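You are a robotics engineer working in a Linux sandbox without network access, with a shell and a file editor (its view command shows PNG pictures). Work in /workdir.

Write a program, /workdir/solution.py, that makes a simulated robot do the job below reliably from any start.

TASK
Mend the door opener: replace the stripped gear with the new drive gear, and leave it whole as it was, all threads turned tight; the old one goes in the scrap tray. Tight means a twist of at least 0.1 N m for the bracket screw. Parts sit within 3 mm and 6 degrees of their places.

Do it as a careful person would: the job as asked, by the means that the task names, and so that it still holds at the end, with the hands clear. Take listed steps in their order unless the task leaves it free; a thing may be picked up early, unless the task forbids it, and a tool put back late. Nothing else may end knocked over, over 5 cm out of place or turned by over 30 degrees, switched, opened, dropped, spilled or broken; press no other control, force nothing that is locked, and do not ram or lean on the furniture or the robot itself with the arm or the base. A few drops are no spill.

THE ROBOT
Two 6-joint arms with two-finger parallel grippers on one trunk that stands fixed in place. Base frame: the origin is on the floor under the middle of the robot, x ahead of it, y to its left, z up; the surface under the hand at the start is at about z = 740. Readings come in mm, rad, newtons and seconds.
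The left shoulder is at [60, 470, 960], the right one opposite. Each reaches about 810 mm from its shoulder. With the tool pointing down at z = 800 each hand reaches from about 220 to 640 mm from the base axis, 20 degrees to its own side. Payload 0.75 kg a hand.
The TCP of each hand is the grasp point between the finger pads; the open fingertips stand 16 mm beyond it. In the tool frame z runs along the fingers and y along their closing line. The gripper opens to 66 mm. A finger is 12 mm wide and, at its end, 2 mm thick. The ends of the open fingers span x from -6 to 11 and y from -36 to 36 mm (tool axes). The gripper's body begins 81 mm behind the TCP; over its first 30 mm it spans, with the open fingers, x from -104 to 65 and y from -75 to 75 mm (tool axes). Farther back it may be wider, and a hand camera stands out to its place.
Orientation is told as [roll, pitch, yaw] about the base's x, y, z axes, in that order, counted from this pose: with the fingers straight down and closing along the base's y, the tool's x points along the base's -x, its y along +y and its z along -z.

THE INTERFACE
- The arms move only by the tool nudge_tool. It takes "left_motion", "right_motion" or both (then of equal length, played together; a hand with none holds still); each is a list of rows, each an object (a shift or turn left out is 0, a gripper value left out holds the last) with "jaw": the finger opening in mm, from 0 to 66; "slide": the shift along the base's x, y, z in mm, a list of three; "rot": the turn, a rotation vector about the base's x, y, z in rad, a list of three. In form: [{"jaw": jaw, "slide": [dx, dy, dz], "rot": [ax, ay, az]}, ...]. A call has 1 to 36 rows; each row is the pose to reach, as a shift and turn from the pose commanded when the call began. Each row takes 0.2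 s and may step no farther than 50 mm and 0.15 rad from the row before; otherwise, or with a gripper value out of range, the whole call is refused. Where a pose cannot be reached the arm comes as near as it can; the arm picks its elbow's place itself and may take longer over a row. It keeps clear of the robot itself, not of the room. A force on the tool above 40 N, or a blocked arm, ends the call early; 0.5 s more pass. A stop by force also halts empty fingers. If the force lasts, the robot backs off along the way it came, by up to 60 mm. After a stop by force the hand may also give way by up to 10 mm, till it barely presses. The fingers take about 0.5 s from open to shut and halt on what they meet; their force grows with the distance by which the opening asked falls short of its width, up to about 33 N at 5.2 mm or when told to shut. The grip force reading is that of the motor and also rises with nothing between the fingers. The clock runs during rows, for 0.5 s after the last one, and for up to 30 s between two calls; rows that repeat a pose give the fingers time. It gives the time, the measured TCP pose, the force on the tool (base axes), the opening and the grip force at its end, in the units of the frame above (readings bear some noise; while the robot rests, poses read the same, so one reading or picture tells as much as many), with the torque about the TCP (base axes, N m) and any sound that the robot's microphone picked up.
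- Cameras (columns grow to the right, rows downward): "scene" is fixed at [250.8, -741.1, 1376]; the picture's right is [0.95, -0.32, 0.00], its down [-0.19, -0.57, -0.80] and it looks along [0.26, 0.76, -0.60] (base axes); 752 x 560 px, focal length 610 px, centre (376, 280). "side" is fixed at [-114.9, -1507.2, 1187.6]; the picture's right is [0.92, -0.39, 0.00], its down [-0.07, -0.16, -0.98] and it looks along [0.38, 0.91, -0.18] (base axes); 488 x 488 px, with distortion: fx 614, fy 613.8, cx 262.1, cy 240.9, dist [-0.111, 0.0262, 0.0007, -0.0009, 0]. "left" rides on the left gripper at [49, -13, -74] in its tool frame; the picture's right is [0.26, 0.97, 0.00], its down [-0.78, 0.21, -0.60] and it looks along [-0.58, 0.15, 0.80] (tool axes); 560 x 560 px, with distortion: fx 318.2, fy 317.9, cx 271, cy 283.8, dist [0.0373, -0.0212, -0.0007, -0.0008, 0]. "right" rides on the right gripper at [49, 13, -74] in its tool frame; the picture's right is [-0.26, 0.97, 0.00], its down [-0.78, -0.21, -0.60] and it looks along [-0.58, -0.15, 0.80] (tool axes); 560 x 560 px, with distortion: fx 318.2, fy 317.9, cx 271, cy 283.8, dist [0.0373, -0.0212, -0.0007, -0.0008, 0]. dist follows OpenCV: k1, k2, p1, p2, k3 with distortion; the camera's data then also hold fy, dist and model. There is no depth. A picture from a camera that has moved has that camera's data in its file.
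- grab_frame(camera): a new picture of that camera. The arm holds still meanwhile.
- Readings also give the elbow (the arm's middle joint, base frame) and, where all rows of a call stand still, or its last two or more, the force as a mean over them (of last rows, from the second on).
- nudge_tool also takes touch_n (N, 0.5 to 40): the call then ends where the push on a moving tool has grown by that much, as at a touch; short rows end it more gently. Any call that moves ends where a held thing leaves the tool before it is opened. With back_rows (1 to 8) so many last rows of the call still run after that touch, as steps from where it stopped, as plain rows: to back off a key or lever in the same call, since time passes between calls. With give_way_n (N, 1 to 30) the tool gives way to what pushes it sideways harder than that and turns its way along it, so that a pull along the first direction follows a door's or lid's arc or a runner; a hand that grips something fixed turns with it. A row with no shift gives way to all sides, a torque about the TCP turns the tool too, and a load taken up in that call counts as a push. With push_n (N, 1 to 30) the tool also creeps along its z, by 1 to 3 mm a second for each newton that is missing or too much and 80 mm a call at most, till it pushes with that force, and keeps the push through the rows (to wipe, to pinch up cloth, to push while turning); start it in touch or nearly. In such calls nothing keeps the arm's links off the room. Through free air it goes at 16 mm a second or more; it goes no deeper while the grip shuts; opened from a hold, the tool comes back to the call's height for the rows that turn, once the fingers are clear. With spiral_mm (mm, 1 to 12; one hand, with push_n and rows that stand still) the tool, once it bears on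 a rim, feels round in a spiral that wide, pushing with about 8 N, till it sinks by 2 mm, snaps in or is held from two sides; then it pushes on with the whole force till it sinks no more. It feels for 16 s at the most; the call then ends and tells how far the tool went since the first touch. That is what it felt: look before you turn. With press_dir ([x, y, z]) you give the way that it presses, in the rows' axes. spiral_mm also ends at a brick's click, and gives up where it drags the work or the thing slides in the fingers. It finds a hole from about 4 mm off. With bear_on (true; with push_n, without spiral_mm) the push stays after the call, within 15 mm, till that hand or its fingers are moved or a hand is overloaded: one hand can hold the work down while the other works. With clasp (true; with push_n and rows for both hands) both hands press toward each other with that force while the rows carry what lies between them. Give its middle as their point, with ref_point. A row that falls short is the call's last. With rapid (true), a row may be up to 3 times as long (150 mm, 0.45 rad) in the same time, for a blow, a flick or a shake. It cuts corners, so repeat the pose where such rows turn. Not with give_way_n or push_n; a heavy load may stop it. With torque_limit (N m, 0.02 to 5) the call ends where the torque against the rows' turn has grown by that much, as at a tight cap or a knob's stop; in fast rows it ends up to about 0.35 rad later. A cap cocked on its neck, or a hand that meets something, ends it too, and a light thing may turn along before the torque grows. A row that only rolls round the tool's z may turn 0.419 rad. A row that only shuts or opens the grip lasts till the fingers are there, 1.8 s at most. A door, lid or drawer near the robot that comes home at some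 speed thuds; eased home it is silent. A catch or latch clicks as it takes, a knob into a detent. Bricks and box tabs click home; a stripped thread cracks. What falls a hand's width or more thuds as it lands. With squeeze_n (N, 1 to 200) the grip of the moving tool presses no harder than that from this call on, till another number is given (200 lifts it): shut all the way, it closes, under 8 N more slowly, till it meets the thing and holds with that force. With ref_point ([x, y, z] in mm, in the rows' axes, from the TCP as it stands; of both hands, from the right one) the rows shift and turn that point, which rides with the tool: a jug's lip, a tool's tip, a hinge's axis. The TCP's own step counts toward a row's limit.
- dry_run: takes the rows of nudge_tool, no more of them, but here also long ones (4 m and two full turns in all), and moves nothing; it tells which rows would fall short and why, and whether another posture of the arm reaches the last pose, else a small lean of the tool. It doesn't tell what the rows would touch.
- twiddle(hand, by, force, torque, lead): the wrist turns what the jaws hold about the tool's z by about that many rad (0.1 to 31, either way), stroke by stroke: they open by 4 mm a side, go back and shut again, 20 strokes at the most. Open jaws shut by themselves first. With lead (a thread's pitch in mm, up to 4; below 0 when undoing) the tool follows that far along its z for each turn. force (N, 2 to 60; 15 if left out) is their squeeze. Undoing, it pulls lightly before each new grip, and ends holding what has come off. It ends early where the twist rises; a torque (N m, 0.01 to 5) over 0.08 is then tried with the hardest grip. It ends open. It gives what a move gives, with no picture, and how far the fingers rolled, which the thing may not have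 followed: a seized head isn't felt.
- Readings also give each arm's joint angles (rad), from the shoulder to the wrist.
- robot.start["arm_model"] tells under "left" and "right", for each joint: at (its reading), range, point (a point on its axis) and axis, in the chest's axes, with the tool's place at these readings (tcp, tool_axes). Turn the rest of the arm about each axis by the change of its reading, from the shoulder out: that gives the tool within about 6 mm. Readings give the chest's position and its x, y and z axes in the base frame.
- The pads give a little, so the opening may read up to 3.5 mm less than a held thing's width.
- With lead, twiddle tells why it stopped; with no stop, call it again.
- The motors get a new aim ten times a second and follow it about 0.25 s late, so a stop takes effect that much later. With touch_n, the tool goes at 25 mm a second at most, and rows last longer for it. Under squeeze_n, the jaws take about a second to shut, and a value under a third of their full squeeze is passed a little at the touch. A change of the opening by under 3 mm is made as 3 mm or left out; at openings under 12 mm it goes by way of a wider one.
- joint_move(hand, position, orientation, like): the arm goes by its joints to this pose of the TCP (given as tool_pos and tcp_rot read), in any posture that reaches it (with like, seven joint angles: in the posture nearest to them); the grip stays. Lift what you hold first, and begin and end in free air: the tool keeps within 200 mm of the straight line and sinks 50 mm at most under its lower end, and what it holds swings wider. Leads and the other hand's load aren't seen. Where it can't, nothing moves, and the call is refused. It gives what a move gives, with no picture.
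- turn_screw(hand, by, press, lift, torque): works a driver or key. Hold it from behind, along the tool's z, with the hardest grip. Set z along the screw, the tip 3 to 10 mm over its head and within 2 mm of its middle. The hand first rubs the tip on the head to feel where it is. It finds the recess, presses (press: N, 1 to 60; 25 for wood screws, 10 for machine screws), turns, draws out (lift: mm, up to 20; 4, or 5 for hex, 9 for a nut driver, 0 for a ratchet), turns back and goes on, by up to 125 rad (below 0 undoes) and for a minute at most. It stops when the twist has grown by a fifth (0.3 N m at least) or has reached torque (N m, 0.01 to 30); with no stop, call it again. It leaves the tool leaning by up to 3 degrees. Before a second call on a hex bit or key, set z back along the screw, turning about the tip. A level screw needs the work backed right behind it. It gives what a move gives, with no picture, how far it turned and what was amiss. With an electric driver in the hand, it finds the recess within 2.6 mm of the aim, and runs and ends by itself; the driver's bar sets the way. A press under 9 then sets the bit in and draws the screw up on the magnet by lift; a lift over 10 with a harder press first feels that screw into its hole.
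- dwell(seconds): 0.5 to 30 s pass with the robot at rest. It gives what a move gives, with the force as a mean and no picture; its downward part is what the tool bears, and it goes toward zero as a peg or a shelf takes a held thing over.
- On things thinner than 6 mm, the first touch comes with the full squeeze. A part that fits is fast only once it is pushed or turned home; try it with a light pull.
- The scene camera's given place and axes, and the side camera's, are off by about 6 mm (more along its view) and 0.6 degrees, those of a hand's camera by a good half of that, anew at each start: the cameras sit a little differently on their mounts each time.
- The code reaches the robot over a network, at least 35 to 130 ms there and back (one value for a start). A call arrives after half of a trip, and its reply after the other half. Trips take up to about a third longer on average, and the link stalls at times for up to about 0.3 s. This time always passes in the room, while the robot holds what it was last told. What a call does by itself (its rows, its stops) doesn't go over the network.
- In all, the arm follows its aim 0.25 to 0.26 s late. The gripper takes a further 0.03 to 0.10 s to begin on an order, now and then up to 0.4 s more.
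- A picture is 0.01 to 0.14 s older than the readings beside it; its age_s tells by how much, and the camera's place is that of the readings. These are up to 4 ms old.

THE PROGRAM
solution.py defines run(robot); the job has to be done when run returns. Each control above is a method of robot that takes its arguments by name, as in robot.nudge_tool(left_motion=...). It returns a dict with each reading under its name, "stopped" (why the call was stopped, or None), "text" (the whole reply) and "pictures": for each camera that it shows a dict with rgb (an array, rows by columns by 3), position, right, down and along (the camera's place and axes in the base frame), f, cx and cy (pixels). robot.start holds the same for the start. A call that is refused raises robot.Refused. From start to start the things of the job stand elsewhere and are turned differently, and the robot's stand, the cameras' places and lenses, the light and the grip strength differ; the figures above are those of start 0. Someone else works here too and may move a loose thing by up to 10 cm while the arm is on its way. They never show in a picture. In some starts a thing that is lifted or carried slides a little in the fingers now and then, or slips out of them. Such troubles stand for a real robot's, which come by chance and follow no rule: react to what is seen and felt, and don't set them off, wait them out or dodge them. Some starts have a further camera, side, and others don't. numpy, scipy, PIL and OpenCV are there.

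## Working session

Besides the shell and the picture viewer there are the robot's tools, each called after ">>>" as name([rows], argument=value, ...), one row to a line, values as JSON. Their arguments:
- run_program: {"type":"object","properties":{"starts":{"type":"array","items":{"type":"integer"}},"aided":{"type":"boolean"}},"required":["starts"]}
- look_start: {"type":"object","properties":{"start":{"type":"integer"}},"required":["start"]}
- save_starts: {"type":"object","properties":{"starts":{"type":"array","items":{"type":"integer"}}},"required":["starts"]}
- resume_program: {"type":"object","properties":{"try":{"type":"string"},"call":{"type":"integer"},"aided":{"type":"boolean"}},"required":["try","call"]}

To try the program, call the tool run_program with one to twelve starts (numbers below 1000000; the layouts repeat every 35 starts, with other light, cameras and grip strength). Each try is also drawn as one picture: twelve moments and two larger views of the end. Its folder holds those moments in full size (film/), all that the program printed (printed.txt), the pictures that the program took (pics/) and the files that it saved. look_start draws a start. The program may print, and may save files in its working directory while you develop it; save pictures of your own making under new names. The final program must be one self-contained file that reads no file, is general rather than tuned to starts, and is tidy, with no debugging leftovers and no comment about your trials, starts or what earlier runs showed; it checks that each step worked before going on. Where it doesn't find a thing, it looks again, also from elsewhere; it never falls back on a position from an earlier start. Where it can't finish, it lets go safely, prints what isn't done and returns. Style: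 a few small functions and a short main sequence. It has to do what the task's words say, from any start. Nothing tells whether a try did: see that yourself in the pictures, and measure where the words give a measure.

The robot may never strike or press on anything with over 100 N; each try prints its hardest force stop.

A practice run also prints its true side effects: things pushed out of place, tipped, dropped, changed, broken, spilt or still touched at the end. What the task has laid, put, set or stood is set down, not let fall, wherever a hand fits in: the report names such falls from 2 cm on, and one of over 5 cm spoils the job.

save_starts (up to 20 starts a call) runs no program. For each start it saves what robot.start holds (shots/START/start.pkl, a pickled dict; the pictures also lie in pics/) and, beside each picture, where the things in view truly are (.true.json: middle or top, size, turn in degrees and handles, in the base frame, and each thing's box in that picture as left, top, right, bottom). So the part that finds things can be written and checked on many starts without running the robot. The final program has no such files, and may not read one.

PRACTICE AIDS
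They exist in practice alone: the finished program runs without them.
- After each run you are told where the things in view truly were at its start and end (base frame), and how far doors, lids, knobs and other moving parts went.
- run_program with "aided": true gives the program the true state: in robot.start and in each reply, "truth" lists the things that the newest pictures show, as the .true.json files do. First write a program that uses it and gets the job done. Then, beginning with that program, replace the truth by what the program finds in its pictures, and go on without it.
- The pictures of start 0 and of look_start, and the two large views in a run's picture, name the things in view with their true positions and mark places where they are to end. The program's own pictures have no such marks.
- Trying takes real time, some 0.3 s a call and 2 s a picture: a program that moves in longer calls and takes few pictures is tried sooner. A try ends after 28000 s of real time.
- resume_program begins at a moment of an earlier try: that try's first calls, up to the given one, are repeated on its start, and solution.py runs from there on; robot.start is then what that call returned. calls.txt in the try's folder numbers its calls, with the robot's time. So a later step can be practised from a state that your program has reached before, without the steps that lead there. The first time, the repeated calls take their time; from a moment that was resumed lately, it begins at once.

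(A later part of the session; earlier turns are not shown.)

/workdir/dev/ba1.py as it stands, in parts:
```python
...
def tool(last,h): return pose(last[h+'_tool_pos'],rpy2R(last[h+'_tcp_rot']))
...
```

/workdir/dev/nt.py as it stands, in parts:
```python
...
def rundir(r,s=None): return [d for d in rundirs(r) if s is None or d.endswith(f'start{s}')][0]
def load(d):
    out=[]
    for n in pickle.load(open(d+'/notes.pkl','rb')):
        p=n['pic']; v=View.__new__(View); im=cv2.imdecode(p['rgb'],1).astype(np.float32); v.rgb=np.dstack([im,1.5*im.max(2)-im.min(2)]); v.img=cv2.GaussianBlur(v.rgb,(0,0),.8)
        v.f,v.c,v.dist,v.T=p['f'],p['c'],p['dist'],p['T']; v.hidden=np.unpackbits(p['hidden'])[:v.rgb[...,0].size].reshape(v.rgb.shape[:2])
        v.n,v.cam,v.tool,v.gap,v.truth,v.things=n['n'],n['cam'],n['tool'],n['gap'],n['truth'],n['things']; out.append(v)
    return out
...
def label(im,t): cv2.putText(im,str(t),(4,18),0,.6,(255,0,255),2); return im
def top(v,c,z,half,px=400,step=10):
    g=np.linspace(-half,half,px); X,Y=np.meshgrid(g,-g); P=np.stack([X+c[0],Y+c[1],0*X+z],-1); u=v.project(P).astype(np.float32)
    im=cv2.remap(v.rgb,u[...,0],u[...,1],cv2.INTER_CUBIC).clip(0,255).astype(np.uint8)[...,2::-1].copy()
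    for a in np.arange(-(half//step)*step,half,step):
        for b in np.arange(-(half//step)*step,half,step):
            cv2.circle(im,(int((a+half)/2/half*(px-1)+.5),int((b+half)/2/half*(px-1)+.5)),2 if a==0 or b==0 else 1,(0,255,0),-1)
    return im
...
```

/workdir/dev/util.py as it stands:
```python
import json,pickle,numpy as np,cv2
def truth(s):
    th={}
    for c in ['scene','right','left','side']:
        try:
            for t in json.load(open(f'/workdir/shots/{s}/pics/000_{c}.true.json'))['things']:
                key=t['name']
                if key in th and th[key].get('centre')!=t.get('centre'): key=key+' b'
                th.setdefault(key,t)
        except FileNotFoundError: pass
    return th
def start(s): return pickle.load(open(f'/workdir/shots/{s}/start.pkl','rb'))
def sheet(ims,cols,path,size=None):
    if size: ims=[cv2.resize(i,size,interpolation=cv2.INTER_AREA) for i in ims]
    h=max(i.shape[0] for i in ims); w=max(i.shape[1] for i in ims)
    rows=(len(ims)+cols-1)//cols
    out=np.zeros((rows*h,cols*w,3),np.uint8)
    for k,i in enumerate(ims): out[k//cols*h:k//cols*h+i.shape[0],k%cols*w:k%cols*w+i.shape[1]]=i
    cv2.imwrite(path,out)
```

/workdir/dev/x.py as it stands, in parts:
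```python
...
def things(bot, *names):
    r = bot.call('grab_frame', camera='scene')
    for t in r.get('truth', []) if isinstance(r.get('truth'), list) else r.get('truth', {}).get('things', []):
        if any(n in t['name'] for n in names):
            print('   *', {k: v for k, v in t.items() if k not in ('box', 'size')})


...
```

```bash
cd /workdir/dev; cat p/e_move.py p/f_carry.py p/g_screws.py
```

```text
# ---------------------------------------------------------------- choosing a grip and a place

def on_shaft(bench, T):
    return norm((T - bench.opener.T)[:2, 3]) < 8 and T[2, 3] > TABLE + 25


def stance(arm, part, grip, T, any_yaw):
    """The cost of holding a part at T with this grip, and the part's pose at the best yaw."""
    bench, best = arm.bench, (np.inf, T)
    ahead = heading(T[:3, 3] - arm.shoulder) - heading(-grip[:, 0])
    lift = TABLE + 130 - T[2, 3] if on_shaft(bench, T) else 40
    for option in [level(T[:3, 3], ahead + yaw) for yaw in sorted(np.arange(-5, 6) * .35, key=abs)] if any_yaw else [T]:
        hand = option @ grip
        cost = 50 * lean(hand) + 4 * arm.twist(hand) ** 2 + .3 * max(norm(arm.stretch(hand)) - 565, 0)
        if cost < best[0] and abs(arm.twist(hand)) < 2.3 and norm(arm.stretch(raised(hand, lift))) < arm.REACH:
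            room = min(arm.room(hand, False), arm.room(raised(hand, lift), False))
            if not on_shaft(bench, T) and not part.round:
                room = min(room, bench.distance(apply(option, part.bulk - UP * 15), part, bench.sprocket).min() - 8)
            best = min(best, (cost + 2 * max(15 - room, 0) + 6 * max(3 - room, 0), option), key=first)
    return best


def holds(bench, part, T, any_yaw):
    """For each arm and grip: the cost, the arm, the grip and the part's pose."""
    return [(cost, arm, grip, P) for arm in bench.arms for grip in part.grips()
            for cost, P in [stance(arm, part, grip, T, any_yaw)]]


def free_spot(bench, part, trips):
    """The cost and pose of the best bare place for the part.

    Each trip names a part, the trip's other end, and that part's height over the place.
    """
    inside = 2 * cv2.distanceTransform(bench.table.astype(np.uint8), cv2.DIST_L2, 3)[::6, ::6].ravel()
    P = np.c_[MAP[::6, ::6].reshape(-1, 2), np.full(len(inside), TABLE)]
    P = P[(inside > 42) & (bench.distance(P, part) > part.patch[0] / 2 + 20)]
    ends = [(thing, z, sorted(holds(bench, thing, T, thing.round), key=first)) for thing, T, z in trips]
    best = 1e5, None
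    for p in sorted(P, key=lambda p: norm(p - bench.opener.T[:3, 3])):
        away = p - bench.opener.T[:3, 3]
        cost = norm(away) / 12 + max(away[0], 0) / 6 + sum(ways[0][0] for _, _, ways in ends)
        for thing, z, ways in ends:
            extra = np.inf
            for there, arm, grip, _ in ways:
                if there < ways[0][0] + min(extra, best[0] - cost, 30):
                    extra = min(extra, there - ways[0][0] + stance(arm, thing, grip, level(p + UP * z), True)[0])
            cost += min(extra, 1e6)
        best = min(best, (cost, level(p)), key=first)
    say('spot', part.name, best[0], None if best[1] is None else best[1][:3, 3])  #D
    return best


def choose(bench, part, goal):
    """The arm, the grip and the part's two poses for one trip to the goal, or to a stop on the way."""
    def cheapest(goal):
        ends = holds(bench, part, part.T, part.round), holds(bench, part, goal, part.round or not on_shaft(bench, goal))
        return min(((a[0] + b[0], *a[1:], b[3]) for a, b in zip(*ends)), key=first)

    cost, *way = cheapest(goal)
    if cost > 50:
        relay, stop = free_spot(bench, part, [(part, part.T, 0), (part, goal, 0)])
        if relay < cost - 10 and norm((stop - part.T)[:3, 3]) > 30:
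            cost, *way = cheapest(stop)
    say('choose', part.name, way[0].name, 'cost', cost, 'tilt', np.degrees(lean(way[1])), [(T[:3, 3].round(), round(way[0].twist(T @ way[1]), 2), round(way[0].clearance(T @ way[1], False))) for T in way[2:]])  #D
    if cost == np.inf:
        raise Failed(f'the {part.name} is out of reach')
    return way
# ---------------------------------------------------------------- moving a part

class Missed(Exception):
    """An attempt went wrong in a way that another one may mend."""


def spot(arm, part):
    """Look for the part close to where it should be, and note its place. Tells whether it was seen."""
    view, bench = arm.view(), arm.bench
    if on_shaft(bench, part.T):
        T, good = part.fit(view, part.T, (2, 2, 3), (.01, .01), (5, 3, 2, 2))
        say('spot on shaft', part.name, gap_to(part.T, T)[:3], np.degrees(gap_to(part.T, T)[3:]), good); tell(bench, part.name)  #D
        return view.located and good > part.sure and norm(gap_to(part.T, T)[:3]) < 4
    T, good = part.search(view, part.T[2, 3], part.T, 130)
    say('spot', part.name, gap_to(part.T, T)[:3], np.degrees(gap_to(part.T, T)[3:]), good); tell(bench, part.name)  #D
    if good > part.sure:
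        part.T = flat(T)
    return good > part.sure


def holding(arm, part):
    return abs(arm.get('finger_gap') - part.width) < 3


def take(arm, part, grip, start):
    """Pinch the part and lift it clear."""
    arm.jaw(min(part.width + 24, 64), 1)
    arm.travel(arm.over(start @ grip, 40))
    if not spot(arm, part):
        raise Missed(f'the {part.name} is not where it was')
    if norm((part.T - start)[:2, 3]) > 20:
        raise Missed(f'the {part.name} has moved')
    start = level(part.T[:3, 3], heading((start if part.round else part.T)[:, 0]))
    arm.settle(arm.over(start @ grip), 2)
    arm.go(raised(start @ grip, 2), 8)
    arm.settle(start @ grip, 1.3)
    arm.jaw(0, 3, squeeze_n=200)
    say('pinched', part.name, gap_to(start @ grip, arm.true())[:3], arm.get('finger_gap'), arm.get('ft_force'))  #D
    arm.load, part.held, part.T = part, inv(arm.true()) @ start, None
    part.held[1, 3] = 0
    for _ in range(3):
        if holding(arm, part) and arm.clearance(arm.true()) < 6 or arm.true()[2, 3] < (start @ grip)[2, 3] + 15:
            arm.go(raised(arm.over(start @ grip), 4), 6, free=False)
    if not holding(arm, part):
        raise Missed(f'the {part.name} is not in the hand')


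def in_hand(arm, part):
    """Note how the part sits in the fingers now."""
    view, tool = arm.view(), arm.true()
    axes = turn(UP * heading(np.cross(tool[:3, 1], UP)))
    T, good = part.fit(view, tool @ part.held, (3, .7, 3), (.01, .07), axes=axes, height=part.pinch)
    say('in hand', part.name, gap_to(part.held, inv(tool) @ T)[:3], np.degrees(gap_to(part.held, inv(tool) @ T)[3:]), good, 'at', T[:3, 3], arm.get('finger_gap')); tell(arm.bench, part.name)  #D
    if good > .45:
        part.held = inv(tool) @ T


def put(arm, part, grip, goal):
    """Bring the held part over the goal, lower it until it rests, and let go."""
    arm.travel(arm.over(goal @ grip))
    in_hand(arm, part)
    if not holding(arm, part):
        raise Missed(f'the {part.name} has slipped out')
    hand = pose(goal[:3, 3] - (goal @ grip @ part.held)[:3, 3]) @ goal @ grip
    arm.settle(arm.over(hand))
    say('over', gap_to(arm.over(hand), arm.true())[:3], np.degrees(gap_to(arm.over(hand), arm.true())[3:]))  #D
    arm.lower(hand)
    arm.press(-UP, 7, 15)
    say('pressed', gap_to(hand, arm.true())[:3], arm.get('ft_force'))  #D
    if arm.true()[2, 3] > hand[2, 3] + 9:
        arm.go(arm.over(hand), 8, free=False)
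        raise Missed(f'the {part.name} does not go down')
    part.T = goal
    release(arm, part)


def release(arm, part):
    arm.jaw(min(part.width + 20, 64))
    arm.load = None
    arm.go(arm.over(arm.true(), 40), 12, free=False)


def move(bench, part, goal):
    """Move a part to the goal and see that it is there."""
    for _ in range(6):
        arm, grip, start, end = choose(bench, part, goal)
        take(arm, part, grip, start)
        put(arm, part, grip, end)
        if spot(arm, part) and norm((end - goal)[:3, 3]) < 1:
            return
    raise Failed(f'the {part.name} could not be moved')
# ---------------------------------------------------------------- turning a screw by hand

SCREWS = {'left': (0, 58, 77.5), 'right': (0, -58, 77.5)}
RISE, PITCH, STROKE = 6, 1, 2.8


def leaning(arm, p, reach=585):
    """The pose with the fingertips at p that leans outward no more than the arm's reach needs."""
    poses = [pose(p, pointing(heading(p - arm.shoulder), tilt)) @ pose((0, 0, -16)) for tilt in np.arange(0, .3, .01)]
    return next((T for T in poses if norm(arm.stretch(T)) < reach), poses[-1])


def spun(T, angle):
    return T @ level((0, 0, 0), angle)


def head_height(arm, seated):
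    """How far a screw's head stands over its seat, as seen from two sides."""
    arm.jaw(30, 1)
    arm.go(spun(leaning(arm, seated + UP * 25), arm.wrist()), free=False)
    for angles in ((-1.3, 1.3), (.8, -.8)):
        T, doubt, seen = pose(seated + UP * RISE / 2), spread(1, 1, 4, .01, .01, .01), True
        for angle in angles:
            arm.roll(angle - arm.wrist())
            view = arm.view()
            T, good, doubt = fit(view, HEAD, T, T[:3, 3], doubt, reaches=(8, 5, 3, 2, 2))
            seen &= view.located and good > .7
            say('  head', T[:3, 3] - seated, good, view.located); tell(arm.bench, 'bracket screw')  #D
        if seen:
            return T[2, 3] - seated[2]
    raise Failed('a screw is not in its hole')


def stroke(arm, p, way):
    """Pinch a head with the fingertips at p and roll it, inward if way is 1. Tells whether the pinch held."""
    arm.jaw(21, 1)
    arm.go(spun(leaning(arm, p + UP * 9), arm.wrist()), free=False)
    arm.roll(-way * STROKE - arm.wrist())
    arm.go(spun(leaning(arm, p), arm.wrist()), 5, free=False)
    a = apply(arm.true(), (0, 0, 16)) - p  #D
    arm.roll(way * STROKE - arm.wrist(), wait=3, jaw=0)
    say('  stroke', a, apply(arm.true(), (0, 0, 16)) - p, arm.get('ft_force'), arm.get('finger_gap'))  #D
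    return arm.get('finger_gap') > 8


def spin(bench, name, way):
    """Run a screw in to its seat (way 1) or out of its thread (way -1) with the fingers."""
    seated = apply(bench.opener.T, SCREWS[name])
    arm, left = min(bench.arms, key=lambda arm: norm(seated - arm.shoulder)), RISE
    arm.jaw(30, 1)
    arm.travel(leaning(arm, seated + UP * 25))
    for _ in range(4):
        arm.view()
        for k in range(int(left / PITCH * np.pi / STROKE) + 3):
            if not stroke(arm, seated - UP, way) and (way > 0 or k > 1):
                break
        height = head_height(arm, seated)
        left = height if way > 0 else RISE - height
        if left < .9:
            return
    raise Failed(f'the {name} screw does not turn')
```

```bash
cd /workdir/dev; cat p/h_driver.py p/y_main.py; cat v2.py t5.py t7.py lg.py nt.py
```

```text
# ---------------------------------------------------------------- tightening with the screwdriver

HANDLE, BIT, SLANT, SWEEP, TIGHT = 132, 4.5, .43, .96, .33


def take_driver(bench):
    """Draw the screwdriver out of its block, with the hand tilted against it."""
    arm, block, driver = bench.right, bench.block, bench.driver
    arm.jaw(64, 1)
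    ahead = heading(driver.T[:3, 3] - arm.shoulder)
    arm.travel(pose(driver.T[:3, 3] + UP * 255, pointing(ahead)) @ pose((30, 0, 0)))
    view = arm.view()
    T, good = block.search(view, TABLE, block.T, 130)
    block.T = flat(T)
    foot = block.T @ HOLSTER
    ends = [P[:3, 3] - foot[:3, 3] for P in view.patches(yellow, foot[2, 3] + 195, (34, 34))]
    axis = min(ends, key=norm)
    say('driver', good, axis); tell(bench, 'screwdriver')  #D
    square = (heading(foot[:, 0]) - ahead + np.pi / 4) % (np.pi / 2) - np.pi / 4
    driver.T = pose(foot[:3, 3], turn(np.cross(UP, axis / norm(axis))) @ turn(UP * (ahead + square)))
    grip = pose(UP * HANDLE, pointing(0, SLANT)) @ pose((-2, 0, 0))
    hand = driver.T @ grip
    arm.go(raised(hand, 115))
    arm.go(hand, 12)
    arm.settle(hand, 1.5)
    arm.jaw(0, 3, squeeze_n=200)
    say('pinched', gap_to(hand, arm.true())[:3], arm.get('finger_gap'), arm.get('ft_force'))  #D
    arm.load, driver.held, driver.stood, driver.T = driver, inv(grip), inv(block.T) @ driver.T, None
    arm.go(raised(hand, 85), 8, free=False)
    say('lifted', gap_to(hand, arm.true())[:3], arm.get('finger_gap'), arm.get('ft_force'))  #D


def dark_spot(views, u, span=36):
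    """The middle of the small patch near the pixel u that is dark in all these views, if there is one."""
    x, y = np.maximum(u - span, 0).astype(int)
    light = np.max([view.rgb[y:y + 2 * span, x:x + 2 * span, :3].max(2) for view in views], 0)
    sharp, soft = (cv2.GaussianBlur(light, (0, 0), sigma) for sigma in (1, 3))
    around = cv2.morphologyEx(soft, cv2.MORPH_CLOSE, np.ones((21, 21)))
    at = np.unravel_index(np.argmin(soft / around), soft.shape)
    _, labels, sizes, middles = cv2.connectedComponentsWithStats((sharp < .7 * sharp[at] + .3 * around[at]).astype(np.uint8))
    say('dark', middles[labels[at]] + (x, y), sizes[labels[at], 2:], soft[at] / around[at])  #D
    return middles[labels[at]] + (x, y) if sizes[labels[at], 2:4].max() < 18 and soft[at] < .8 * around[at] else None


def hover(arm, T):
    """Hold the screwdriver at the pose T and note how it sits in the fingers. Gives the last view."""
    driver, views = arm.load, []
    for shift in (14, 0, -14, 0):
        arm.travel(T @ pose((0, shift, abs(shift))) @ inv(driver.held))
        views.append(arm.view())
        now, eye = arm.true() @ driver.held, views[-1].T[:3, 3]
        pinch, bit = apply(now, [UP * HANDLE, UP * BIT])
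        u = None if shift else dark_spot(views, views[-1].project(bit))
        if u is not None:
            ray = views[-1].ray(u)
            axis = pinch - eye - ray * ((bit - eye) @ now[:3, 2]) / (ray @ now[:3, 2])
            driver.held = inv(arm.true()) @ pose(pinch, turn(np.cross(now[:3, 2], axis / norm(axis)))) @ pose(-pinch) @ now
            say('tip', driver.held[:3, 3], (arm.true() @ driver.held)[:3, 3]); tell(arm.bench, 'screwdriver')  #D
            return views[-1]
    raise Failed('the tip of the screwdriver was not seen')


def tighten(bench, name):
    """Set the tip in a screw's head and swing the hand round it until the twist has risen."""
    arm, driver, head = bench.right, bench.driver, apply(bench.opener.T, SCREWS[name])

    def hand(angle, height):
        return axis @ level((0, 0, 0), angle) @ pose((.4 * min(height, 0), 0, height)) @ inv(driver.held)

    for tilt in np.arange(0, .27, .01):
        axis = pose(head, pointing(heading(head - arm.shoulder), tilt) @ DOWN)
        if norm(arm.stretch(hand(SWEEP, 0))) < 585:
            break
    say('lean', tilt, norm(arm.stretch(hand(SWEEP, 0))))  #D
    for _ in range(2):
        view = hover(arm, hand(SWEEP, 22) @ driver.held)
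        T, good, _ = fit(view, HEAD, pose(head), head, spread(3, 3, .1, .01, .01, .01), reaches=(8, 5, 3, 2, 2))
        say('head', T[:3, 3] - head, good)  #D
        if good > .6:
            axis[:3, 3] = T[:3, 3]
        arm.settle(hand(SWEEP, 9), .6)
        say('over', apply(inv(axis), (arm.true() @ driver.held)[:3, 3]))  #D
        arm.view()  #D
        arm.go(hand(SWEEP, -3), 4, free=False)
        say('down', apply(inv(axis), (arm.true() @ driver.held)[:3, 3]))  #D
        arm.view()  #D
        twists = []
        for angle in np.linspace(SWEEP, -SWEEP, 17):
            arm.go(hand(angle, -9), free=False)
            twists.append(arm.get('moment') @ axis[:3, 2])
            v = View(bench.picture('right'), arm.true() @ arm.mount); bench.note(arm, v)  #D
            say('  ', angle, apply(inv(axis), (arm.true() @ driver.held)[:3, 3]), arm.get('ft_force') @ axis[:3, :3], twists[-1], arm.get('finger_gap'), [t['yaw'] for t in DEV['truth'] if t['name'] == 'bracket screw' and abs(t['centre'][1] - head[1]) < 30])  #D
            if twists[-1] > TIGHT:
                break
        arm.go(hand(angle + .08, 20), 6, free=False)
        if twists[-1] > TIGHT:
            return
    raise Failed(f'the {name} screw does not come tight')


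def return_driver(bench):
    """Stand the screwdriver in its hole again."""
    arm, block, driver = bench.right, bench.block, bench.driver

    def hand(height):
        return level(apply(block.T @ HOLSTER, UP * height), heading((block.T @ driver.stood)[:, 0])) @ inv(driver.held)

    view = hover(arm, hand(95) @ driver.held)
    T, good = block.fit(view, block.T, (5, 5, 2), (.01, .01))
    say('block', gap_to(block.T, T)[:3], good)  #D
    block.T = flat(T)
    arm.settle(hand(75), .7)
    arm.view()  #D
    arm.lower(hand(0))
    arm.press(-UP, 5, 9)
    say('stood', gap_to(hand(0), arm.true())[:3], arm.get('ft_force'))  #D
    driver.T = block.T @ HOLSTER
    arm.jaw(60)
    arm.load = None
    arm.go(raised(arm.true(), 115), 15, free=False)
def park(bench, part, *riders):
    """Set a part down on the bare table, where the riders can later be laid on it."""
    _, place = free_spot(bench, part, [(part, part.T, 0)] + [(rider, rider.T, 17) for rider in riders])
    if place is None:
        raise Failed(f'there is no room for the {part.name}')
    move(bench, part, place)


def lay_on(bench, part, base, height):
    move(bench, part, raised(base.T, height))


def refit(bench, part):
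    move(bench, part, bench.seat(part))


def plan(bench):
    return [('find the things', survey),
            ('take off the cap', park, bench.cap),
            ('take off the sprocket', park, bench.sprocket, bench.bracket),
            ('undo the left screw', spin, 'left', -1),
            ('undo the right screw', spin, 'right', -1),
            ('take off the bracket', lay_on, bench.bracket, bench.sprocket, 17),
            ('put the stripped gear in the tray', lay_on, bench.old, bench.tray, 4),
            ('fit the new gear', refit, bench.new),
            ('put the bracket back', refit, bench.bracket),
            ('run in the right screw', spin, 'right', 1),
            ('run in the left screw', spin, 'left', 1),
            ('put the sprocket back', refit, bench.sprocket),
            ('put the cap back', refit, bench.cap),
            ]
"""v2.py run:start:call ... whole pictures with all known outlines"""
from nt import *
ims=[]; th=make_things(); cache={}
for a in sys.argv[1:]:
    r,s,n=map(int,a.split(':')); d=rundir(r,s)
    if d not in cache: cache[d]=load(d)
    v=[v for v in cache[d] if v.n>=n][0]; im=bgr(v)
    for k,(T,held) in v.things.items():
        if T is None and held is not None and v.tool is not None: T=v.tool@held
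        if T is not None: draw(v,th[k].edges[::2],T,im,(0,255,0) if k!='opener' else (255,255,0))
    ims.append(label(cv2.resize(im,(480,480*im.shape[0]//im.shape[1]),interpolation=cv2.INTER_AREA),f'{s}:{v.n}'))
sheet(ims,min(len(ims),4),'/workdir/dev/a.png')
from nt import *
ims=[]; d=rundir(int(sys.argv[1]),int(sys.argv[2]) if sys.argv[2]!='-' else None); V=load(d)
for i,v in enumerate(V):
    if str(v.n) not in sys.argv[3].split(','): continue
    T=v.tool@v.things['driver'][1]
    u=v.project(apply(T,(0,0,10))); x,y=(u-60).clip(0,410).astype(int); K=3.2
    big=cv2.resize(bgr(v),None,fx=K,fy=K,interpolation=cv2.INTER_CUBIC)
    [cv2.circle(big,tuple(((v.project(apply(T,(0,0,z)))+.5)*K).astype(int)),2,(0,255,0),-1) for z in (0,4.5,40)]; draw(v,make_things()['opener'].edges,v.things['opener'][0],big,(255,255,0),k=K)
    ims.append(label(big[int(y*K):int(y*K)+380,int(x*K):int(x*K)+380].copy(),v.n))
sheet(ims,min(4,len(ims)),'a.png')
from nt import *
d=rundir(48); V={v.n:v for v in load(d)}; B=dict(benches(d))
for n in (494,502,504):
    b=B[n-1]; arm=b.right; v=V[n]; print(n,arm.joints(),arm.seen_at,arm.bias,np.sqrt(np.diag(arm.doubt)))
    q,tool=arm.joints(),arm.true(); v.T=tool@arm.mount
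    drift = .0005 + abs(q - arm.seen_at)[[0, 1, 2, 2, 2, 5]] * [.012, .012, .012, .012, .012, .0024]
    doubt = arm.doubt + spread(*drift, .2, .2, .2)
    H = np.hstack([arm.forward(q + arm.bias[:6])[1], np.eye(6)[:, :3]])
    S = H @ doubt @ H.T + spread(.1, .1, .1, .001, .001, .001); print('S',np.sqrt(np.diag(S))*[1,1,1,57,57,57])
    where=b.opener.T; E=b.opener.edges
    for k in (1,16):
      for g in sweep(v,E,where,60,3,4)+[where]:
        T,good,left=fit(v,E,where,tool[:3,3],S*k,g); print('  ',k,gap_to(tool,where@inv(T)@tool)*[1,1,1,57,57,57],'%.2f'%good)
import pickle,glob,sys,numpy as np
np.set_printoptions(precision=2,suppress=True,linewidth=220)
a=sys.argv[1:]
d=glob.glob(f'/workdir/runs/{int(a[0]):03d}_start{a[1]}')[0]
for i,n,kw,r in pickle.load(open(d+'/log.pkl','rb')):
    if not int(a[2])<=i<=int(a[3]): continue
    h='left' if 'left_motion' in kw or kw.get('hand')=='left' else 'right'
    if h+'_tool_pos' not in r or n=='grab_frame': print(i,n,kw); continue
    m=kw.get(h+'_motion',[{}])
    t=[l for l in r['text'].split('\n') if not l.startswith(('left_', 'right_', 'chest', 'clock','truth'))]
    print(i,h[0],len(m),np.array(m[-1].get('slide',[])).round(0),m[-1].get('jaw'),'->',np.array(r[h+'_tool_pos']),'F',np.array(r[h+'_ft_force']),'gap',r[h+'_finger_gap'],' '.join(t)[:200])
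import pickle,glob,sys
exec(''.join(open(f).read()+'\n' for f in sorted(glob.glob('/workdir/dev/p/[a-y]_*.py'))))
from util import sheet,truth,start
np.set_printoptions(precision=2,suppress=True,linewidth=220)
def say(*a): pass
def rundirs(r): return sorted(glob.glob(f'/workdir/runs/{r:03d}_*'))
def rundir(r,s=None): return [d for d in rundirs(r) if s is None or d.endswith(f'start{s}')][0]
def load(d):
    out=[]
    for n in pickle.load(open(d+'/notes.pkl','rb')):
        p=n['pic']; v=View.__new__(View); im=cv2.imdecode(p['rgb'],1).astype(np.float32); v.rgb=np.dstack([im,1.5*im.max(2)-im.min(2)]); v.img=cv2.GaussianBlur(v.rgb,(0,0),.8)
        v.f,v.c,v.dist,v.T=p['f'],p['c'],p['dist'],p['T']; v.hidden=np.unpackbits(p['hidden'])[:v.rgb[...,0].size].reshape(v.rgb.shape[:2])
        v.n,v.cam,v.tool,v.gap,v.truth,v.things=n['n'],n['cam'],n['tool'],n['gap'],n['truth'],n['things']; out.append(v)
    return out
def bgr(v): return v.rgb.astype(np.uint8)[...,2::-1].copy()
def draw(v,E,T,im=None,col=(0,255,0),k=1):
    im=bgr(v) if im is None else im
    for u in lay(v,E,T)[1]: cv2.circle(im,tuple(((u+.5)*k).astype(int).clip(-9999,9999)),1,col,-1)
    return im
def label(im,t): cv2.putText(im,str(t),(4,18),0,.6,(255,0,255),2); return im
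def top(v,c,z,half,px=400,step=10):
    g=np.linspace(-half,half,px); X,Y=np.meshgrid(g,-g); P=np.stack([X+c[0],Y+c[1],0*X+z],-1); u=v.project(P).astype(np.float32)
    im=cv2.remap(v.rgb,u[...,0],u[...,1],cv2.INTER_CUBIC).clip(0,255).astype(np.uint8)[...,2::-1].copy()
    for a in np.arange(-(half//step)*step,half,step):
        for b in np.arange(-(half//step)*step,half,step):
            cv2.circle(im,(int((a+half)/2/half*(px-1)+.5),int((b+half)/2/half*(px-1)+.5)),2 if a==0 or b==0 else 1,(0,255,0),-1)
    return im
import zlib
def benches(d):
    """per call: a bench with its state"""
    for n,s in sorted(pickle.load(open(d+'/states.pkl','rb')).items()):
        _,_,(things,arms,loads,table,now)=pickle.loads(zlib.decompress(s))
        b=Bench.__new__(Bench); b.things=make_things(); b.__dict__.update(b.things); b.now=now; b.arms=[]
        for k,dd in things.items(): b.things[k].__dict__.update(dd)
        for dd,l in zip(arms,loads):
            a=Arm.__new__(Arm); a.__dict__.update(dd,bench=b,load=b.things[l[0]] if l else None); b.arms.append(a)
        b.left,b.right=b.arms; b.table=np.unpackbits(table)[:MAP[...,0].size].reshape(MAP.shape[:2]).astype(bool)
        yield n,b
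```

```bash
cd /workdir/dev; cat p/harness.py; sed -i 's/if T is not None: draw(v,th\[k\].edges/if T is not None and th[k].edges is not None: draw(v,th[k].edges/' v2.py; cat ../runs/048_start2/say.txt | head -80; python3 t7.py; python3 v2.py 48:2:494 48:2:502 48:2:504 48:2:507
```

```text
# ---- development harness
import zlib, base64, pickle, traceback, time
np.set_printoptions(precision=2, suppress=True, linewidth=220)
DEV = {}


def say(*a):
    a = ['%4d %5.0f' % (DEV['n'], DEV['bench'].now['clock']), *[('%.2f' % x if isinstance(x, float) else x) for x in a]]
    print(*a, file=open('say.txt', 'a'))
    if str(a[1]).startswith(('## end', '## FAIL')):
        print(*a)


def tell(bench, *names):
    """truth as the newest reply has it"""
    for t in DEV.get('truth', []):
        if any(n in t['name'] for n in names):
            say('   *', t['name'], t.get('centre'), t.get('yaw'), t.get('tilt'))


def run(robot):
    import copy
    states, log, notes = {}, [], []
    DEV['n'] = 0

    def keep(step):
        b = DEV['bench']
        robot_, b.robot = b.robot, None
        now, b.now = b.now, {k: v for k, v in b.now.items() if k not in ('pictures', 'truth', 'text', 'arm_model')}
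        if step >= 0 or DEV['n'] not in states:
            states[DEV['n']] = zlib.compress(pickle.dumps((step, DEV['n'], dump(b))))
        b.robot, b.now = robot_, now

    def dump(b):
        things = {k: {a: getattr(t, a) for a in ('T', 'held', 'extra') if hasattr(t, a)} for k, t in b.things.items()}
        arms = [{k: v for k, v in a.__dict__.items() if k not in ('bench', 'load')} for a in b.arms]
        loads = [[k for k, t in b.things.items() if t is a.load] for a in b.arms]
        return things, arms, loads, np.packbits(b.table), b.now

    plain = Bench.call

    def call(self, name, **kw):
        keep(-1)
        DEV['n'] += 1
        reply = plain(self, name, **kw)
        if 'truth' in reply:
            DEV['truth'] = reply['truth']
        log.append((DEV['n'], name, kw, {k: v for k, v in reply.items() if k != 'pictures'}))
        return reply

    def note(self, arm, view):
        pic = dict(rgb=cv2.imencode('.png', view.rgb[..., :3].astype(np.uint8))[1], f=view.f, c=view.c, dist=view.dist, T=view.T,
                   hidden=np.packbits(view.hidden))
        notes.append(dict(n=DEV['n'], cam=arm.name if arm else 'scene', pic=pic, tool=arm.true() if arm else None,
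                          gap=arm.get('finger_gap') if arm else None, truth=DEV.get('truth'),
                          things={k: (t.T, t.held) for k, t in self.things.items()}))
    Bench.call, Bench.note = call, note
    first = 0
    if STATE:
        first, DEV['n'], (things, arms, loads, table, now) = pickle.loads(zlib.decompress(base64.b64decode(STATE)))
        init, Arm.__init__ = Arm.__init__, lambda self, bench, name: None
        bench = Bench(robot)
        for k, d in things.items():
            bench.things[k].__dict__.update(d)
        for a, d, load in zip(bench.arms, arms, loads):
            a.__dict__.update(d, bench=bench, load=bench.things[load[0]] if load else None)
        bench.table = np.unpackbits(table)[:bench.table.size].reshape(bench.table.shape).astype(bool)
        if 'left_tool_pos' not in bench.now:
            bench.now = now
    else:
        bench = Bench(robot)
    DEV['bench'] = bench
    k = first
    try:
        steps = plan(bench)
        for k, (text, action, *args) in enumerate(steps):
            if 0 <= first <= k < LAST:
                keep(k)
                say('##', k, text)
                t0 = time.process_time()
                action(bench, *args)
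        k = min(LAST, len(steps))
        if first >= 0: keep(k)
        say('## end', k, 'cpu', time.process_time())
        if 'extra' in globals():
            extra(bench)
    except Exception:
        print(traceback.format_exc()[-200:]); say(traceback.format_exc())
        say('## FAILED in', k)
    finally:
        pickle.dump(log, open('log.pkl', 'wb'))
        pickle.dump(notes, open('notes.pkl', 'wb'))
        pickle.dump(states, open('states.pkl', 'wb'))
 490   902 ## end 0 cpu 0.39
 491   903   route left [array([446., 125., 859.]), array([ 300.,  400., 1060.])] room 13.63 12.63
 492   908   route right [array([ 298., -400., 1069.]), array([ 302., -291., 1000.])] room 31.13 15
 494   911   locate right [-1.79  0.53 -1.39] [0.12 0.26 0.01] 1.00 [2.91 1.86 3.44]
 494   911 driver 0.77 [  5.61   0.03 195.  ]
 494   911    * cross screwdriver [332.0, -287.0, 848.0] -124.00 86
 499   921 pinched [0.34 0.19 0.28] 25.5 [-1.5 -0.5 -0.1]
 500   925 lifted [-1.44  1.17 87.71] 25.5 [ 2.6  0.6 -3.2]
 500   925 lean 0.04 584.07
 500   925   route right [array([ 328., -274.,  965.]), array([427.,   1., 986.])] room 22.67 15
 502   928   locate right [-0.01  2.79  0.54] [ 0.67 -0.26 -0.26] 0.52 [0.72 1.43 0.62]
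 502   928   route right [array([426.,   4., 980.]), array([441.,   5., 972.])] room 5.95 4.95
 504   930   locate right [-0.54  0.11 -0.05] [-0.07 -0.13 -0.02] 0.49 [0.5  1.52 0.52]
 504   930 dark [245.97  51.34] [11 11 93] 0.52378666
 504   930 tip [ 55.26  -0.17 120.78] [443.9    6.55 835.03]
 504   930    * cross screwdriver [450.0, -11.0, 939.0] -45.00 88
 504   930 head [-0.5   3.44  0.  ] 0.31
 507   933 over [ 0.62 -0.9  10.1 ]
 508   933   locate right [-0.11  0.1   0.09] [-0.02 -0.1  -0.01] 0.47 [0.43 1.47 0.47]
 509   935 down [-0.11 -2.8  -2.72]
 510   935   locate right [-0.13  0.14  0.09] [-0.06 -0.07  0.02] 0.46 [0.37 1.48 0.41]
 512   936    0.96 [-0.03 -3.01 -2.94] [ 1.29 -0.14  0.55] -0.03 25.5 [119.0]
 514   938    0.84 [ 1.46 -3.43 -2.82] [13.64 -0.81  3.26] 0.10 25.5 [119.0]
 516   940    0.72 [ 2.07 -3.57 -2.67] [13.55 -1.15  3.86] 0.08 25.5 [119.0]
 518   942    0.60 [ 2.45 -3.63 -2.57] [11.05 -0.9   1.06] 0.04 25.5 [119.0]
 520   944    0.48 [ 2.18 -3.32 -2.33] [ 7.31 -1.21  0.91] 0.02 25.5 [119.0]
 522   946    0.36 [ 2.1  -2.74 -2.34] [13.04 -0.89  2.78] 0.03 25.5 [119.0]
 524   948    0.24 [ 1.91 -2.61 -2.17] [ 4.85 -1.09 -0.49] -0.02 25.5 [119.0]
 526   949    0.12 [ 2.42 -2.57 -2.32] [10.45 -1.38  5.09] 0.03 25.5 [119.0]
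 528   951    0.00 [ 1.65 -2.34 -2.26] [ 2.75 -1.69  5.69] -0.04 25.5 [119.0]
 530   953    -0.12 [ 1.31 -2.23 -2.23] [-4.8  -0.39  3.8 ] 0.01 25.5 [119.0]
 532   955    -0.24 [ 1.4  -2.03 -2.31] [-4.9  -1.44  5.8 ] 0.07 25.5 [119.0]
 534   957    -0.36 [ 1.18 -1.61 -2.42] [-10.85  -0.89   3.34] 0.06 25.5 [119.0]
 536   959    -0.48 [ 1.11 -1.5  -2.76] [-1.11  0.15  7.55] -0.00 25.5 [119.0]
 538   961    -0.60 [ 0.87 -0.88 -3.03] [-10.54  -0.98   6.03] 0.07 25.5 [119.0]
 540   963    -0.72 [ 0.84 -0.86 -3.23] [-12.31  -1.14   6.8 ] 0.11 25.5 [119.0]
 542   964    -0.84 [ 0.43 -0.6  -3.18] [-12.98  -1.64   5.52] 0.07 25.5 [119.0]
 544   966    -0.96 [ 0.32 -0.93 -3.23] [-13.02  -1.42   5.83] 0.13 25.5 [119.0]
 545   969   route right [array([443.,   3., 965.]), array([427.,   1., 986.])] room 5.89 4.89
 547   973   locate right [-0.11  0.27 -0.1 ] [-0.01 -0.03 -0.  ] 0.45 [0.39 1.3  0.46]
 547   973   route right [array([427.,   1., 981.]), array([441.,   5., 972.])] room 0.66 -0.34
 549   974   locate right [-0.27  0.11  0.27] [-0.02  0.02 -0.01] 0.48 [0.36 1.44 0.43]
 549   974 dark [245.98  50.82] [ 11  12 106] 0.5436322
 549   974 tip [ 55.47  -0.1  120.69] [444.27   6.03 835.17]
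 549   974    * cross screwdriver [450.0, -11.0, 939.0] -55.00 87
 549   974 head [ 1.66 -2.18 -0.  ] 0.37
 552   978 over [-1.86  0.57  2.28]
 553   978   locate right [0.13 0.04 0.15] [-0.03 -0.07  0.01] 0.46 [0.32 1.44 0.38]
 554   979 down [-1.32 -1.7  -2.4 ]
 555   979   locate right [-0.18  0.11  0.07] [-0.07 -0.01  0.03] 0.46 [0.3  1.46 0.34]
 557   980    0.96 [-1.31 -1.87 -2.66] [13.42 -1.2   5.97] 0.02 25.2 [119.0]
 559   982    0.84 [-0.6  -2.26 -2.41] [10.65 -1.27  2.78] 0.06 25.2 [119.0]
 561   984    0.72 [ 0.71 -2.41 -2.14] [11.97 -2.47  5.23] 0.07 25.2 [119.0]
 563   986    0.60 [ 0.36 -2.54 -2.  ] [ 7.67 -1.03  0.49] 0.04 25.2 [119.0]
 565   988    0.48 [ 0.31 -2.54 -1.92] [12.19 -1.72  3.22] 0.06 25.2 [119.0]
 567   990    0.36 [-0.76 -2.31 -1.85] [ 0.15 -0.87 -1.11] -0.02 25.2 [119.0]
 569   992    0.24 [ 0.33 -2.01 -2.02] [ 9.42 -0.42  5.33] 0.04 25.2 [119.0]
 571   994    0.12 [ 0.59 -1.99 -1.83] [ 5.12 -0.32  2.5 ] -0.00 25.2 [119.0]
 573   996    0.00 [ 0.95 -1.77 -1.78] [ 3.51 -1.32 12.97] -0.00 25.2 [119.0]
 575   998    -0.12 [ 1.29 -1.93 -1.97] [ 4.36 -0.14  9.63] -0.02 25.2 [119.0]
 577   999    -0.24 [ 1.2  -1.66 -1.93] [-9.4  -0.4   4.38] 0.07 25.2 [119.0]
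 579  1001    -0.36 [ 1.52 -1.35 -2.03] [-9.33 -1.39  5.28] 0.08 25.2 [119.0]
 581  1003    -0.48 [ 1.25 -1.17 -2.01] [-9.45 -0.46  5.18] 0.05 25.2 [119.0]
 583  1005    -0.60 [ 1.09 -1.08 -2.05] [-9.73 -1.35  5.99] 0.09 25.2 [119.0]
 585  1007    -0.72 [ 0.97 -0.89 -2.17] [-10.04  -1.82   4.71] 0.07 25.2 [119.0]
 587  1009    -0.84 [ 0.77 -0.81 -2.22] [-11.31  -1.68   4.76] 0.10 25.2 [119.0]
 589  1011    -0.96 [ 0.76 -0.65 -2.5 ] [-12.97  -1.86   4.52] 0.05 25.2 [119.0]
 590  1013 Traceback (most recent call last):
  File "solution.py", line 1235, in run
    extra(bench)
    ~~~~~^^^^^^^
  File "solution.py", line 1145, in extra
    tighten(b, 'right')
    ~~~~~~~^^^^^^^^^^^^
  File "solution.py", line 1084, in tighten
    raise Failed(f'the {name} screw does not come tight')
<run_path>.Failed: the right screw does not come tight

 590  1013 ## FAILED in 0
494 [ 0.62 -0.15  1.94 -0.02  1.38 -0.02] [ 0.94  0.88  0.85 -0.02  0.98 -0.01] [-0.    0.   -0.    0.02 -0.03 -0.   -8.26  1.81  0.9 ] [0.   0.02 0.03 0.   0.01 0.   2.98 3.12 2.88]
S [5.32 3.77 6.96 0.99 1.18 0.32]
   1 [-1.79  0.53 -1.39  0.11  0.26  0.01] 1.00
   1 [-1.79  0.52 -1.4   0.11  0.25  0.01] 1.00
   1 [ 9.82 10.77 24.23  3.71 -3.18 -0.14] 0.11
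   1 [-1.8   0.52 -1.4   0.12  0.25  0.01] 1.00
   1 [-1.79  0.53 -1.39  0.11  0.25  0.01] 1.00
   16 [-2.63  0.19 -2.52  0.23  0.1  -0.  ] 1.00
   16 [-2.66  0.18 -2.58  0.23  0.1  -0.  ] 1.00
   16 [-11.38  27.11  17.28   3.35   2.34   1.95] 0.35
   16 [-7.62 13.92  6.67  1.76  0.94  1.14] 0.37
   16 [-2.61  0.19 -2.49  0.22  0.11 -0.  ] 1.00
502 [ 0.78  0.77  0.72  0.35  1.46 -1.09] [ 0.62 -0.15  1.94 -0.02  1.38 -0.02] [-0.   -0.    0.01  0.03 -0.04 -0.   -8.09  2.47  0.61] [0.01 0.02 0.02 0.01 0.02 0.   2.89 2.79 2.79]
S [ 4.22  3.89 10.13  1.18  1.21  0.57]
   1 [ 0.29  4.42 -0.2   1.01 -0.15 -0.32] 0.52
   1 [-0.78 -1.89  1.64 -0.25 -0.47 -0.14] 0.51
   1 [-0.76 -1.88  1.63 -0.24 -0.47 -0.14] 0.51
   1 [-0.01  2.79  0.54  0.67 -0.26 -0.26] 0.52
   1 [-0.76 -1.9   1.64 -0.24 -0.47 -0.14] 0.51
   16 [-1.46 12.5   0.95  0.2  -0.67 -0.09] 0.53
   16 [-1.35 -2.54  1.43 -0.12 -0.63 -0.12] 0.49
   16 [-1.35 -2.53  1.44 -0.12 -0.63 -0.11] 0.49
   16 [-1.54 15.    0.33  0.67 -0.69 -0.1 ] 0.52
   16 [-1.34 -2.55  1.42 -0.11 -0.63 -0.12] 0.49
504 [ 0.76  0.85  0.6   0.35  1.5  -1.09] [ 0.78  0.77  0.72  0.35  1.46 -1.09] [-0.   -0.    0.01  0.03 -0.05 -0.   -8.46  2.85  0.22] [0.   0.01 0.02 0.   0.01 0.   2.63 2.38 2.69]
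S [0.95 1.61 1.35 0.29 0.26 0.18]
   1 [-0.54  0.11 -0.04 -0.07 -0.13 -0.02] 0.50
   1 [-0.54  0.11 -0.05 -0.07 -0.13 -0.02] 0.49
   1 [-0.44 -5.28 -0.32 -0.18 -0.08 -0.03] 0.55
   1 [-0.55  0.08  0.01 -0.08 -0.13 -0.02] 0.49
   1 [-0.54  0.11 -0.05 -0.07 -0.13 -0.02] 0.49
   16 [-1.38 16.31 -0.44  0.7  -0.35 -0.14] 0.52
   16 [-1.14  8.27  0.07  0.04 -0.3  -0.05] 0.54
   16 [-1.18 -5.13  0.49 -0.38 -0.31  0.  ] 0.57
   16 [-1.31 17.   -0.49  0.66 -0.34 -0.12] 0.54
   16 [-1.14  8.27  0.07  0.04 -0.3  -0.05] 0.54
```

View /workdir/dev/a.png

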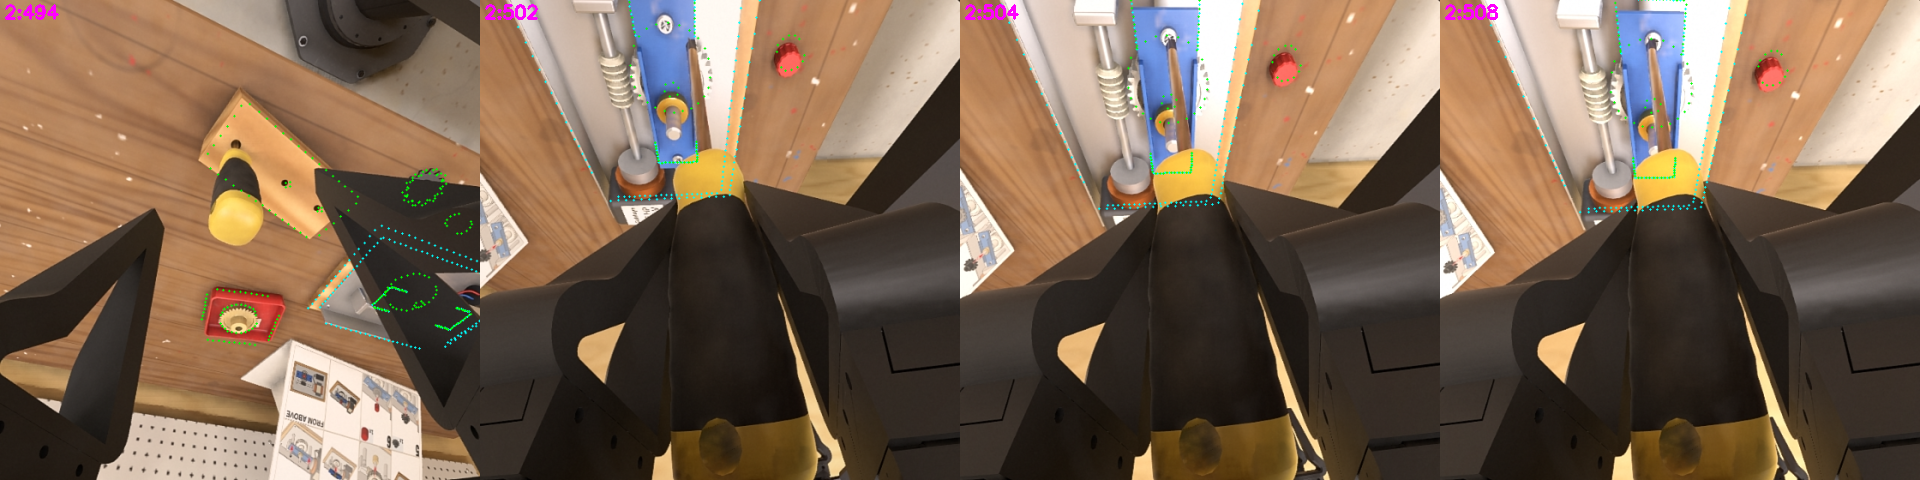

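```bash
cd /workdir/dev; cat > t8.py <<'E'
from nt import *
ims=[]
for r,s in ((42,5),(42,2),(43,2)):
    V=load(rundir(r,s))
    V=[v for v in V if v.cam!='scene' and v.things['bracket'][0] is not None and v.things['sprocket'][0] is not None and v.things['opener'][0] is not None and v.things['sprocket'][0][2,3]<760 and v.things['bracket'][0][2,3]>800]
    print([(v.n,v.cam,v.tool[:3,3].round()) for v in V])
    for v in V[:1]+V[-1:]:
        O=v.things['opener'][0]
        ims.append(label(top(v,O[:2,3],O[2,3]+85,30,400,5),v.n))
sheet(ims,3,'a.png')
E
python3 t8.py
```

```text
[(54, 'right', array([282.,  46., 797.])), (59, 'left', array([405.,  21., 859.])), (62, 'left', array([406.,  16., 861.])), (123, 'left', array([405.,  17., 862.])), (126, 'left', array([404.,  19., 858.])), (131, 'right', array([ 405., -100.,  858.])), (134, 'right', array([407., -97., 863.])), (194, 'right', array([405., -98., 860.])), (197, 'right', array([405., -98., 862.])), (201, 'right', array([405., -38., 886.])), (299, 'right', array([406., -39., 890.]))]
[(56, 'left', array([306., -14., 797.])), (61, 'left', array([447., 124., 862.])), (64, 'left', array([445., 127., 859.])), (125, 'left', array([446., 122., 863.])), (128, 'left', array([445., 126., 860.])), (134, 'left', array([444.,   9., 862.])), (137, 'left', array([444.,  11., 858.])), (198, 'left', array([445.,   8., 862.])), (201, 'left', array([444.,  11., 859.])), (206, 'left', array([447.,  64., 892.])), (315, 'left', array([446.,  64., 890.]))]
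[(320, 'left', array([443.,  10., 857.])), (323, 'left', array([445.,   9., 861.])), (398, 'left', array([445.,   9., 858.])), (402, 'left', array([445.,   9., 861.])), (408, 'left', array([447., 123., 862.])), (411, 'left', array([446., 125., 859.])), (487, 'left', array([445., 123., 859.])), (490, 'left', array([446., 125., 859.]))]
```

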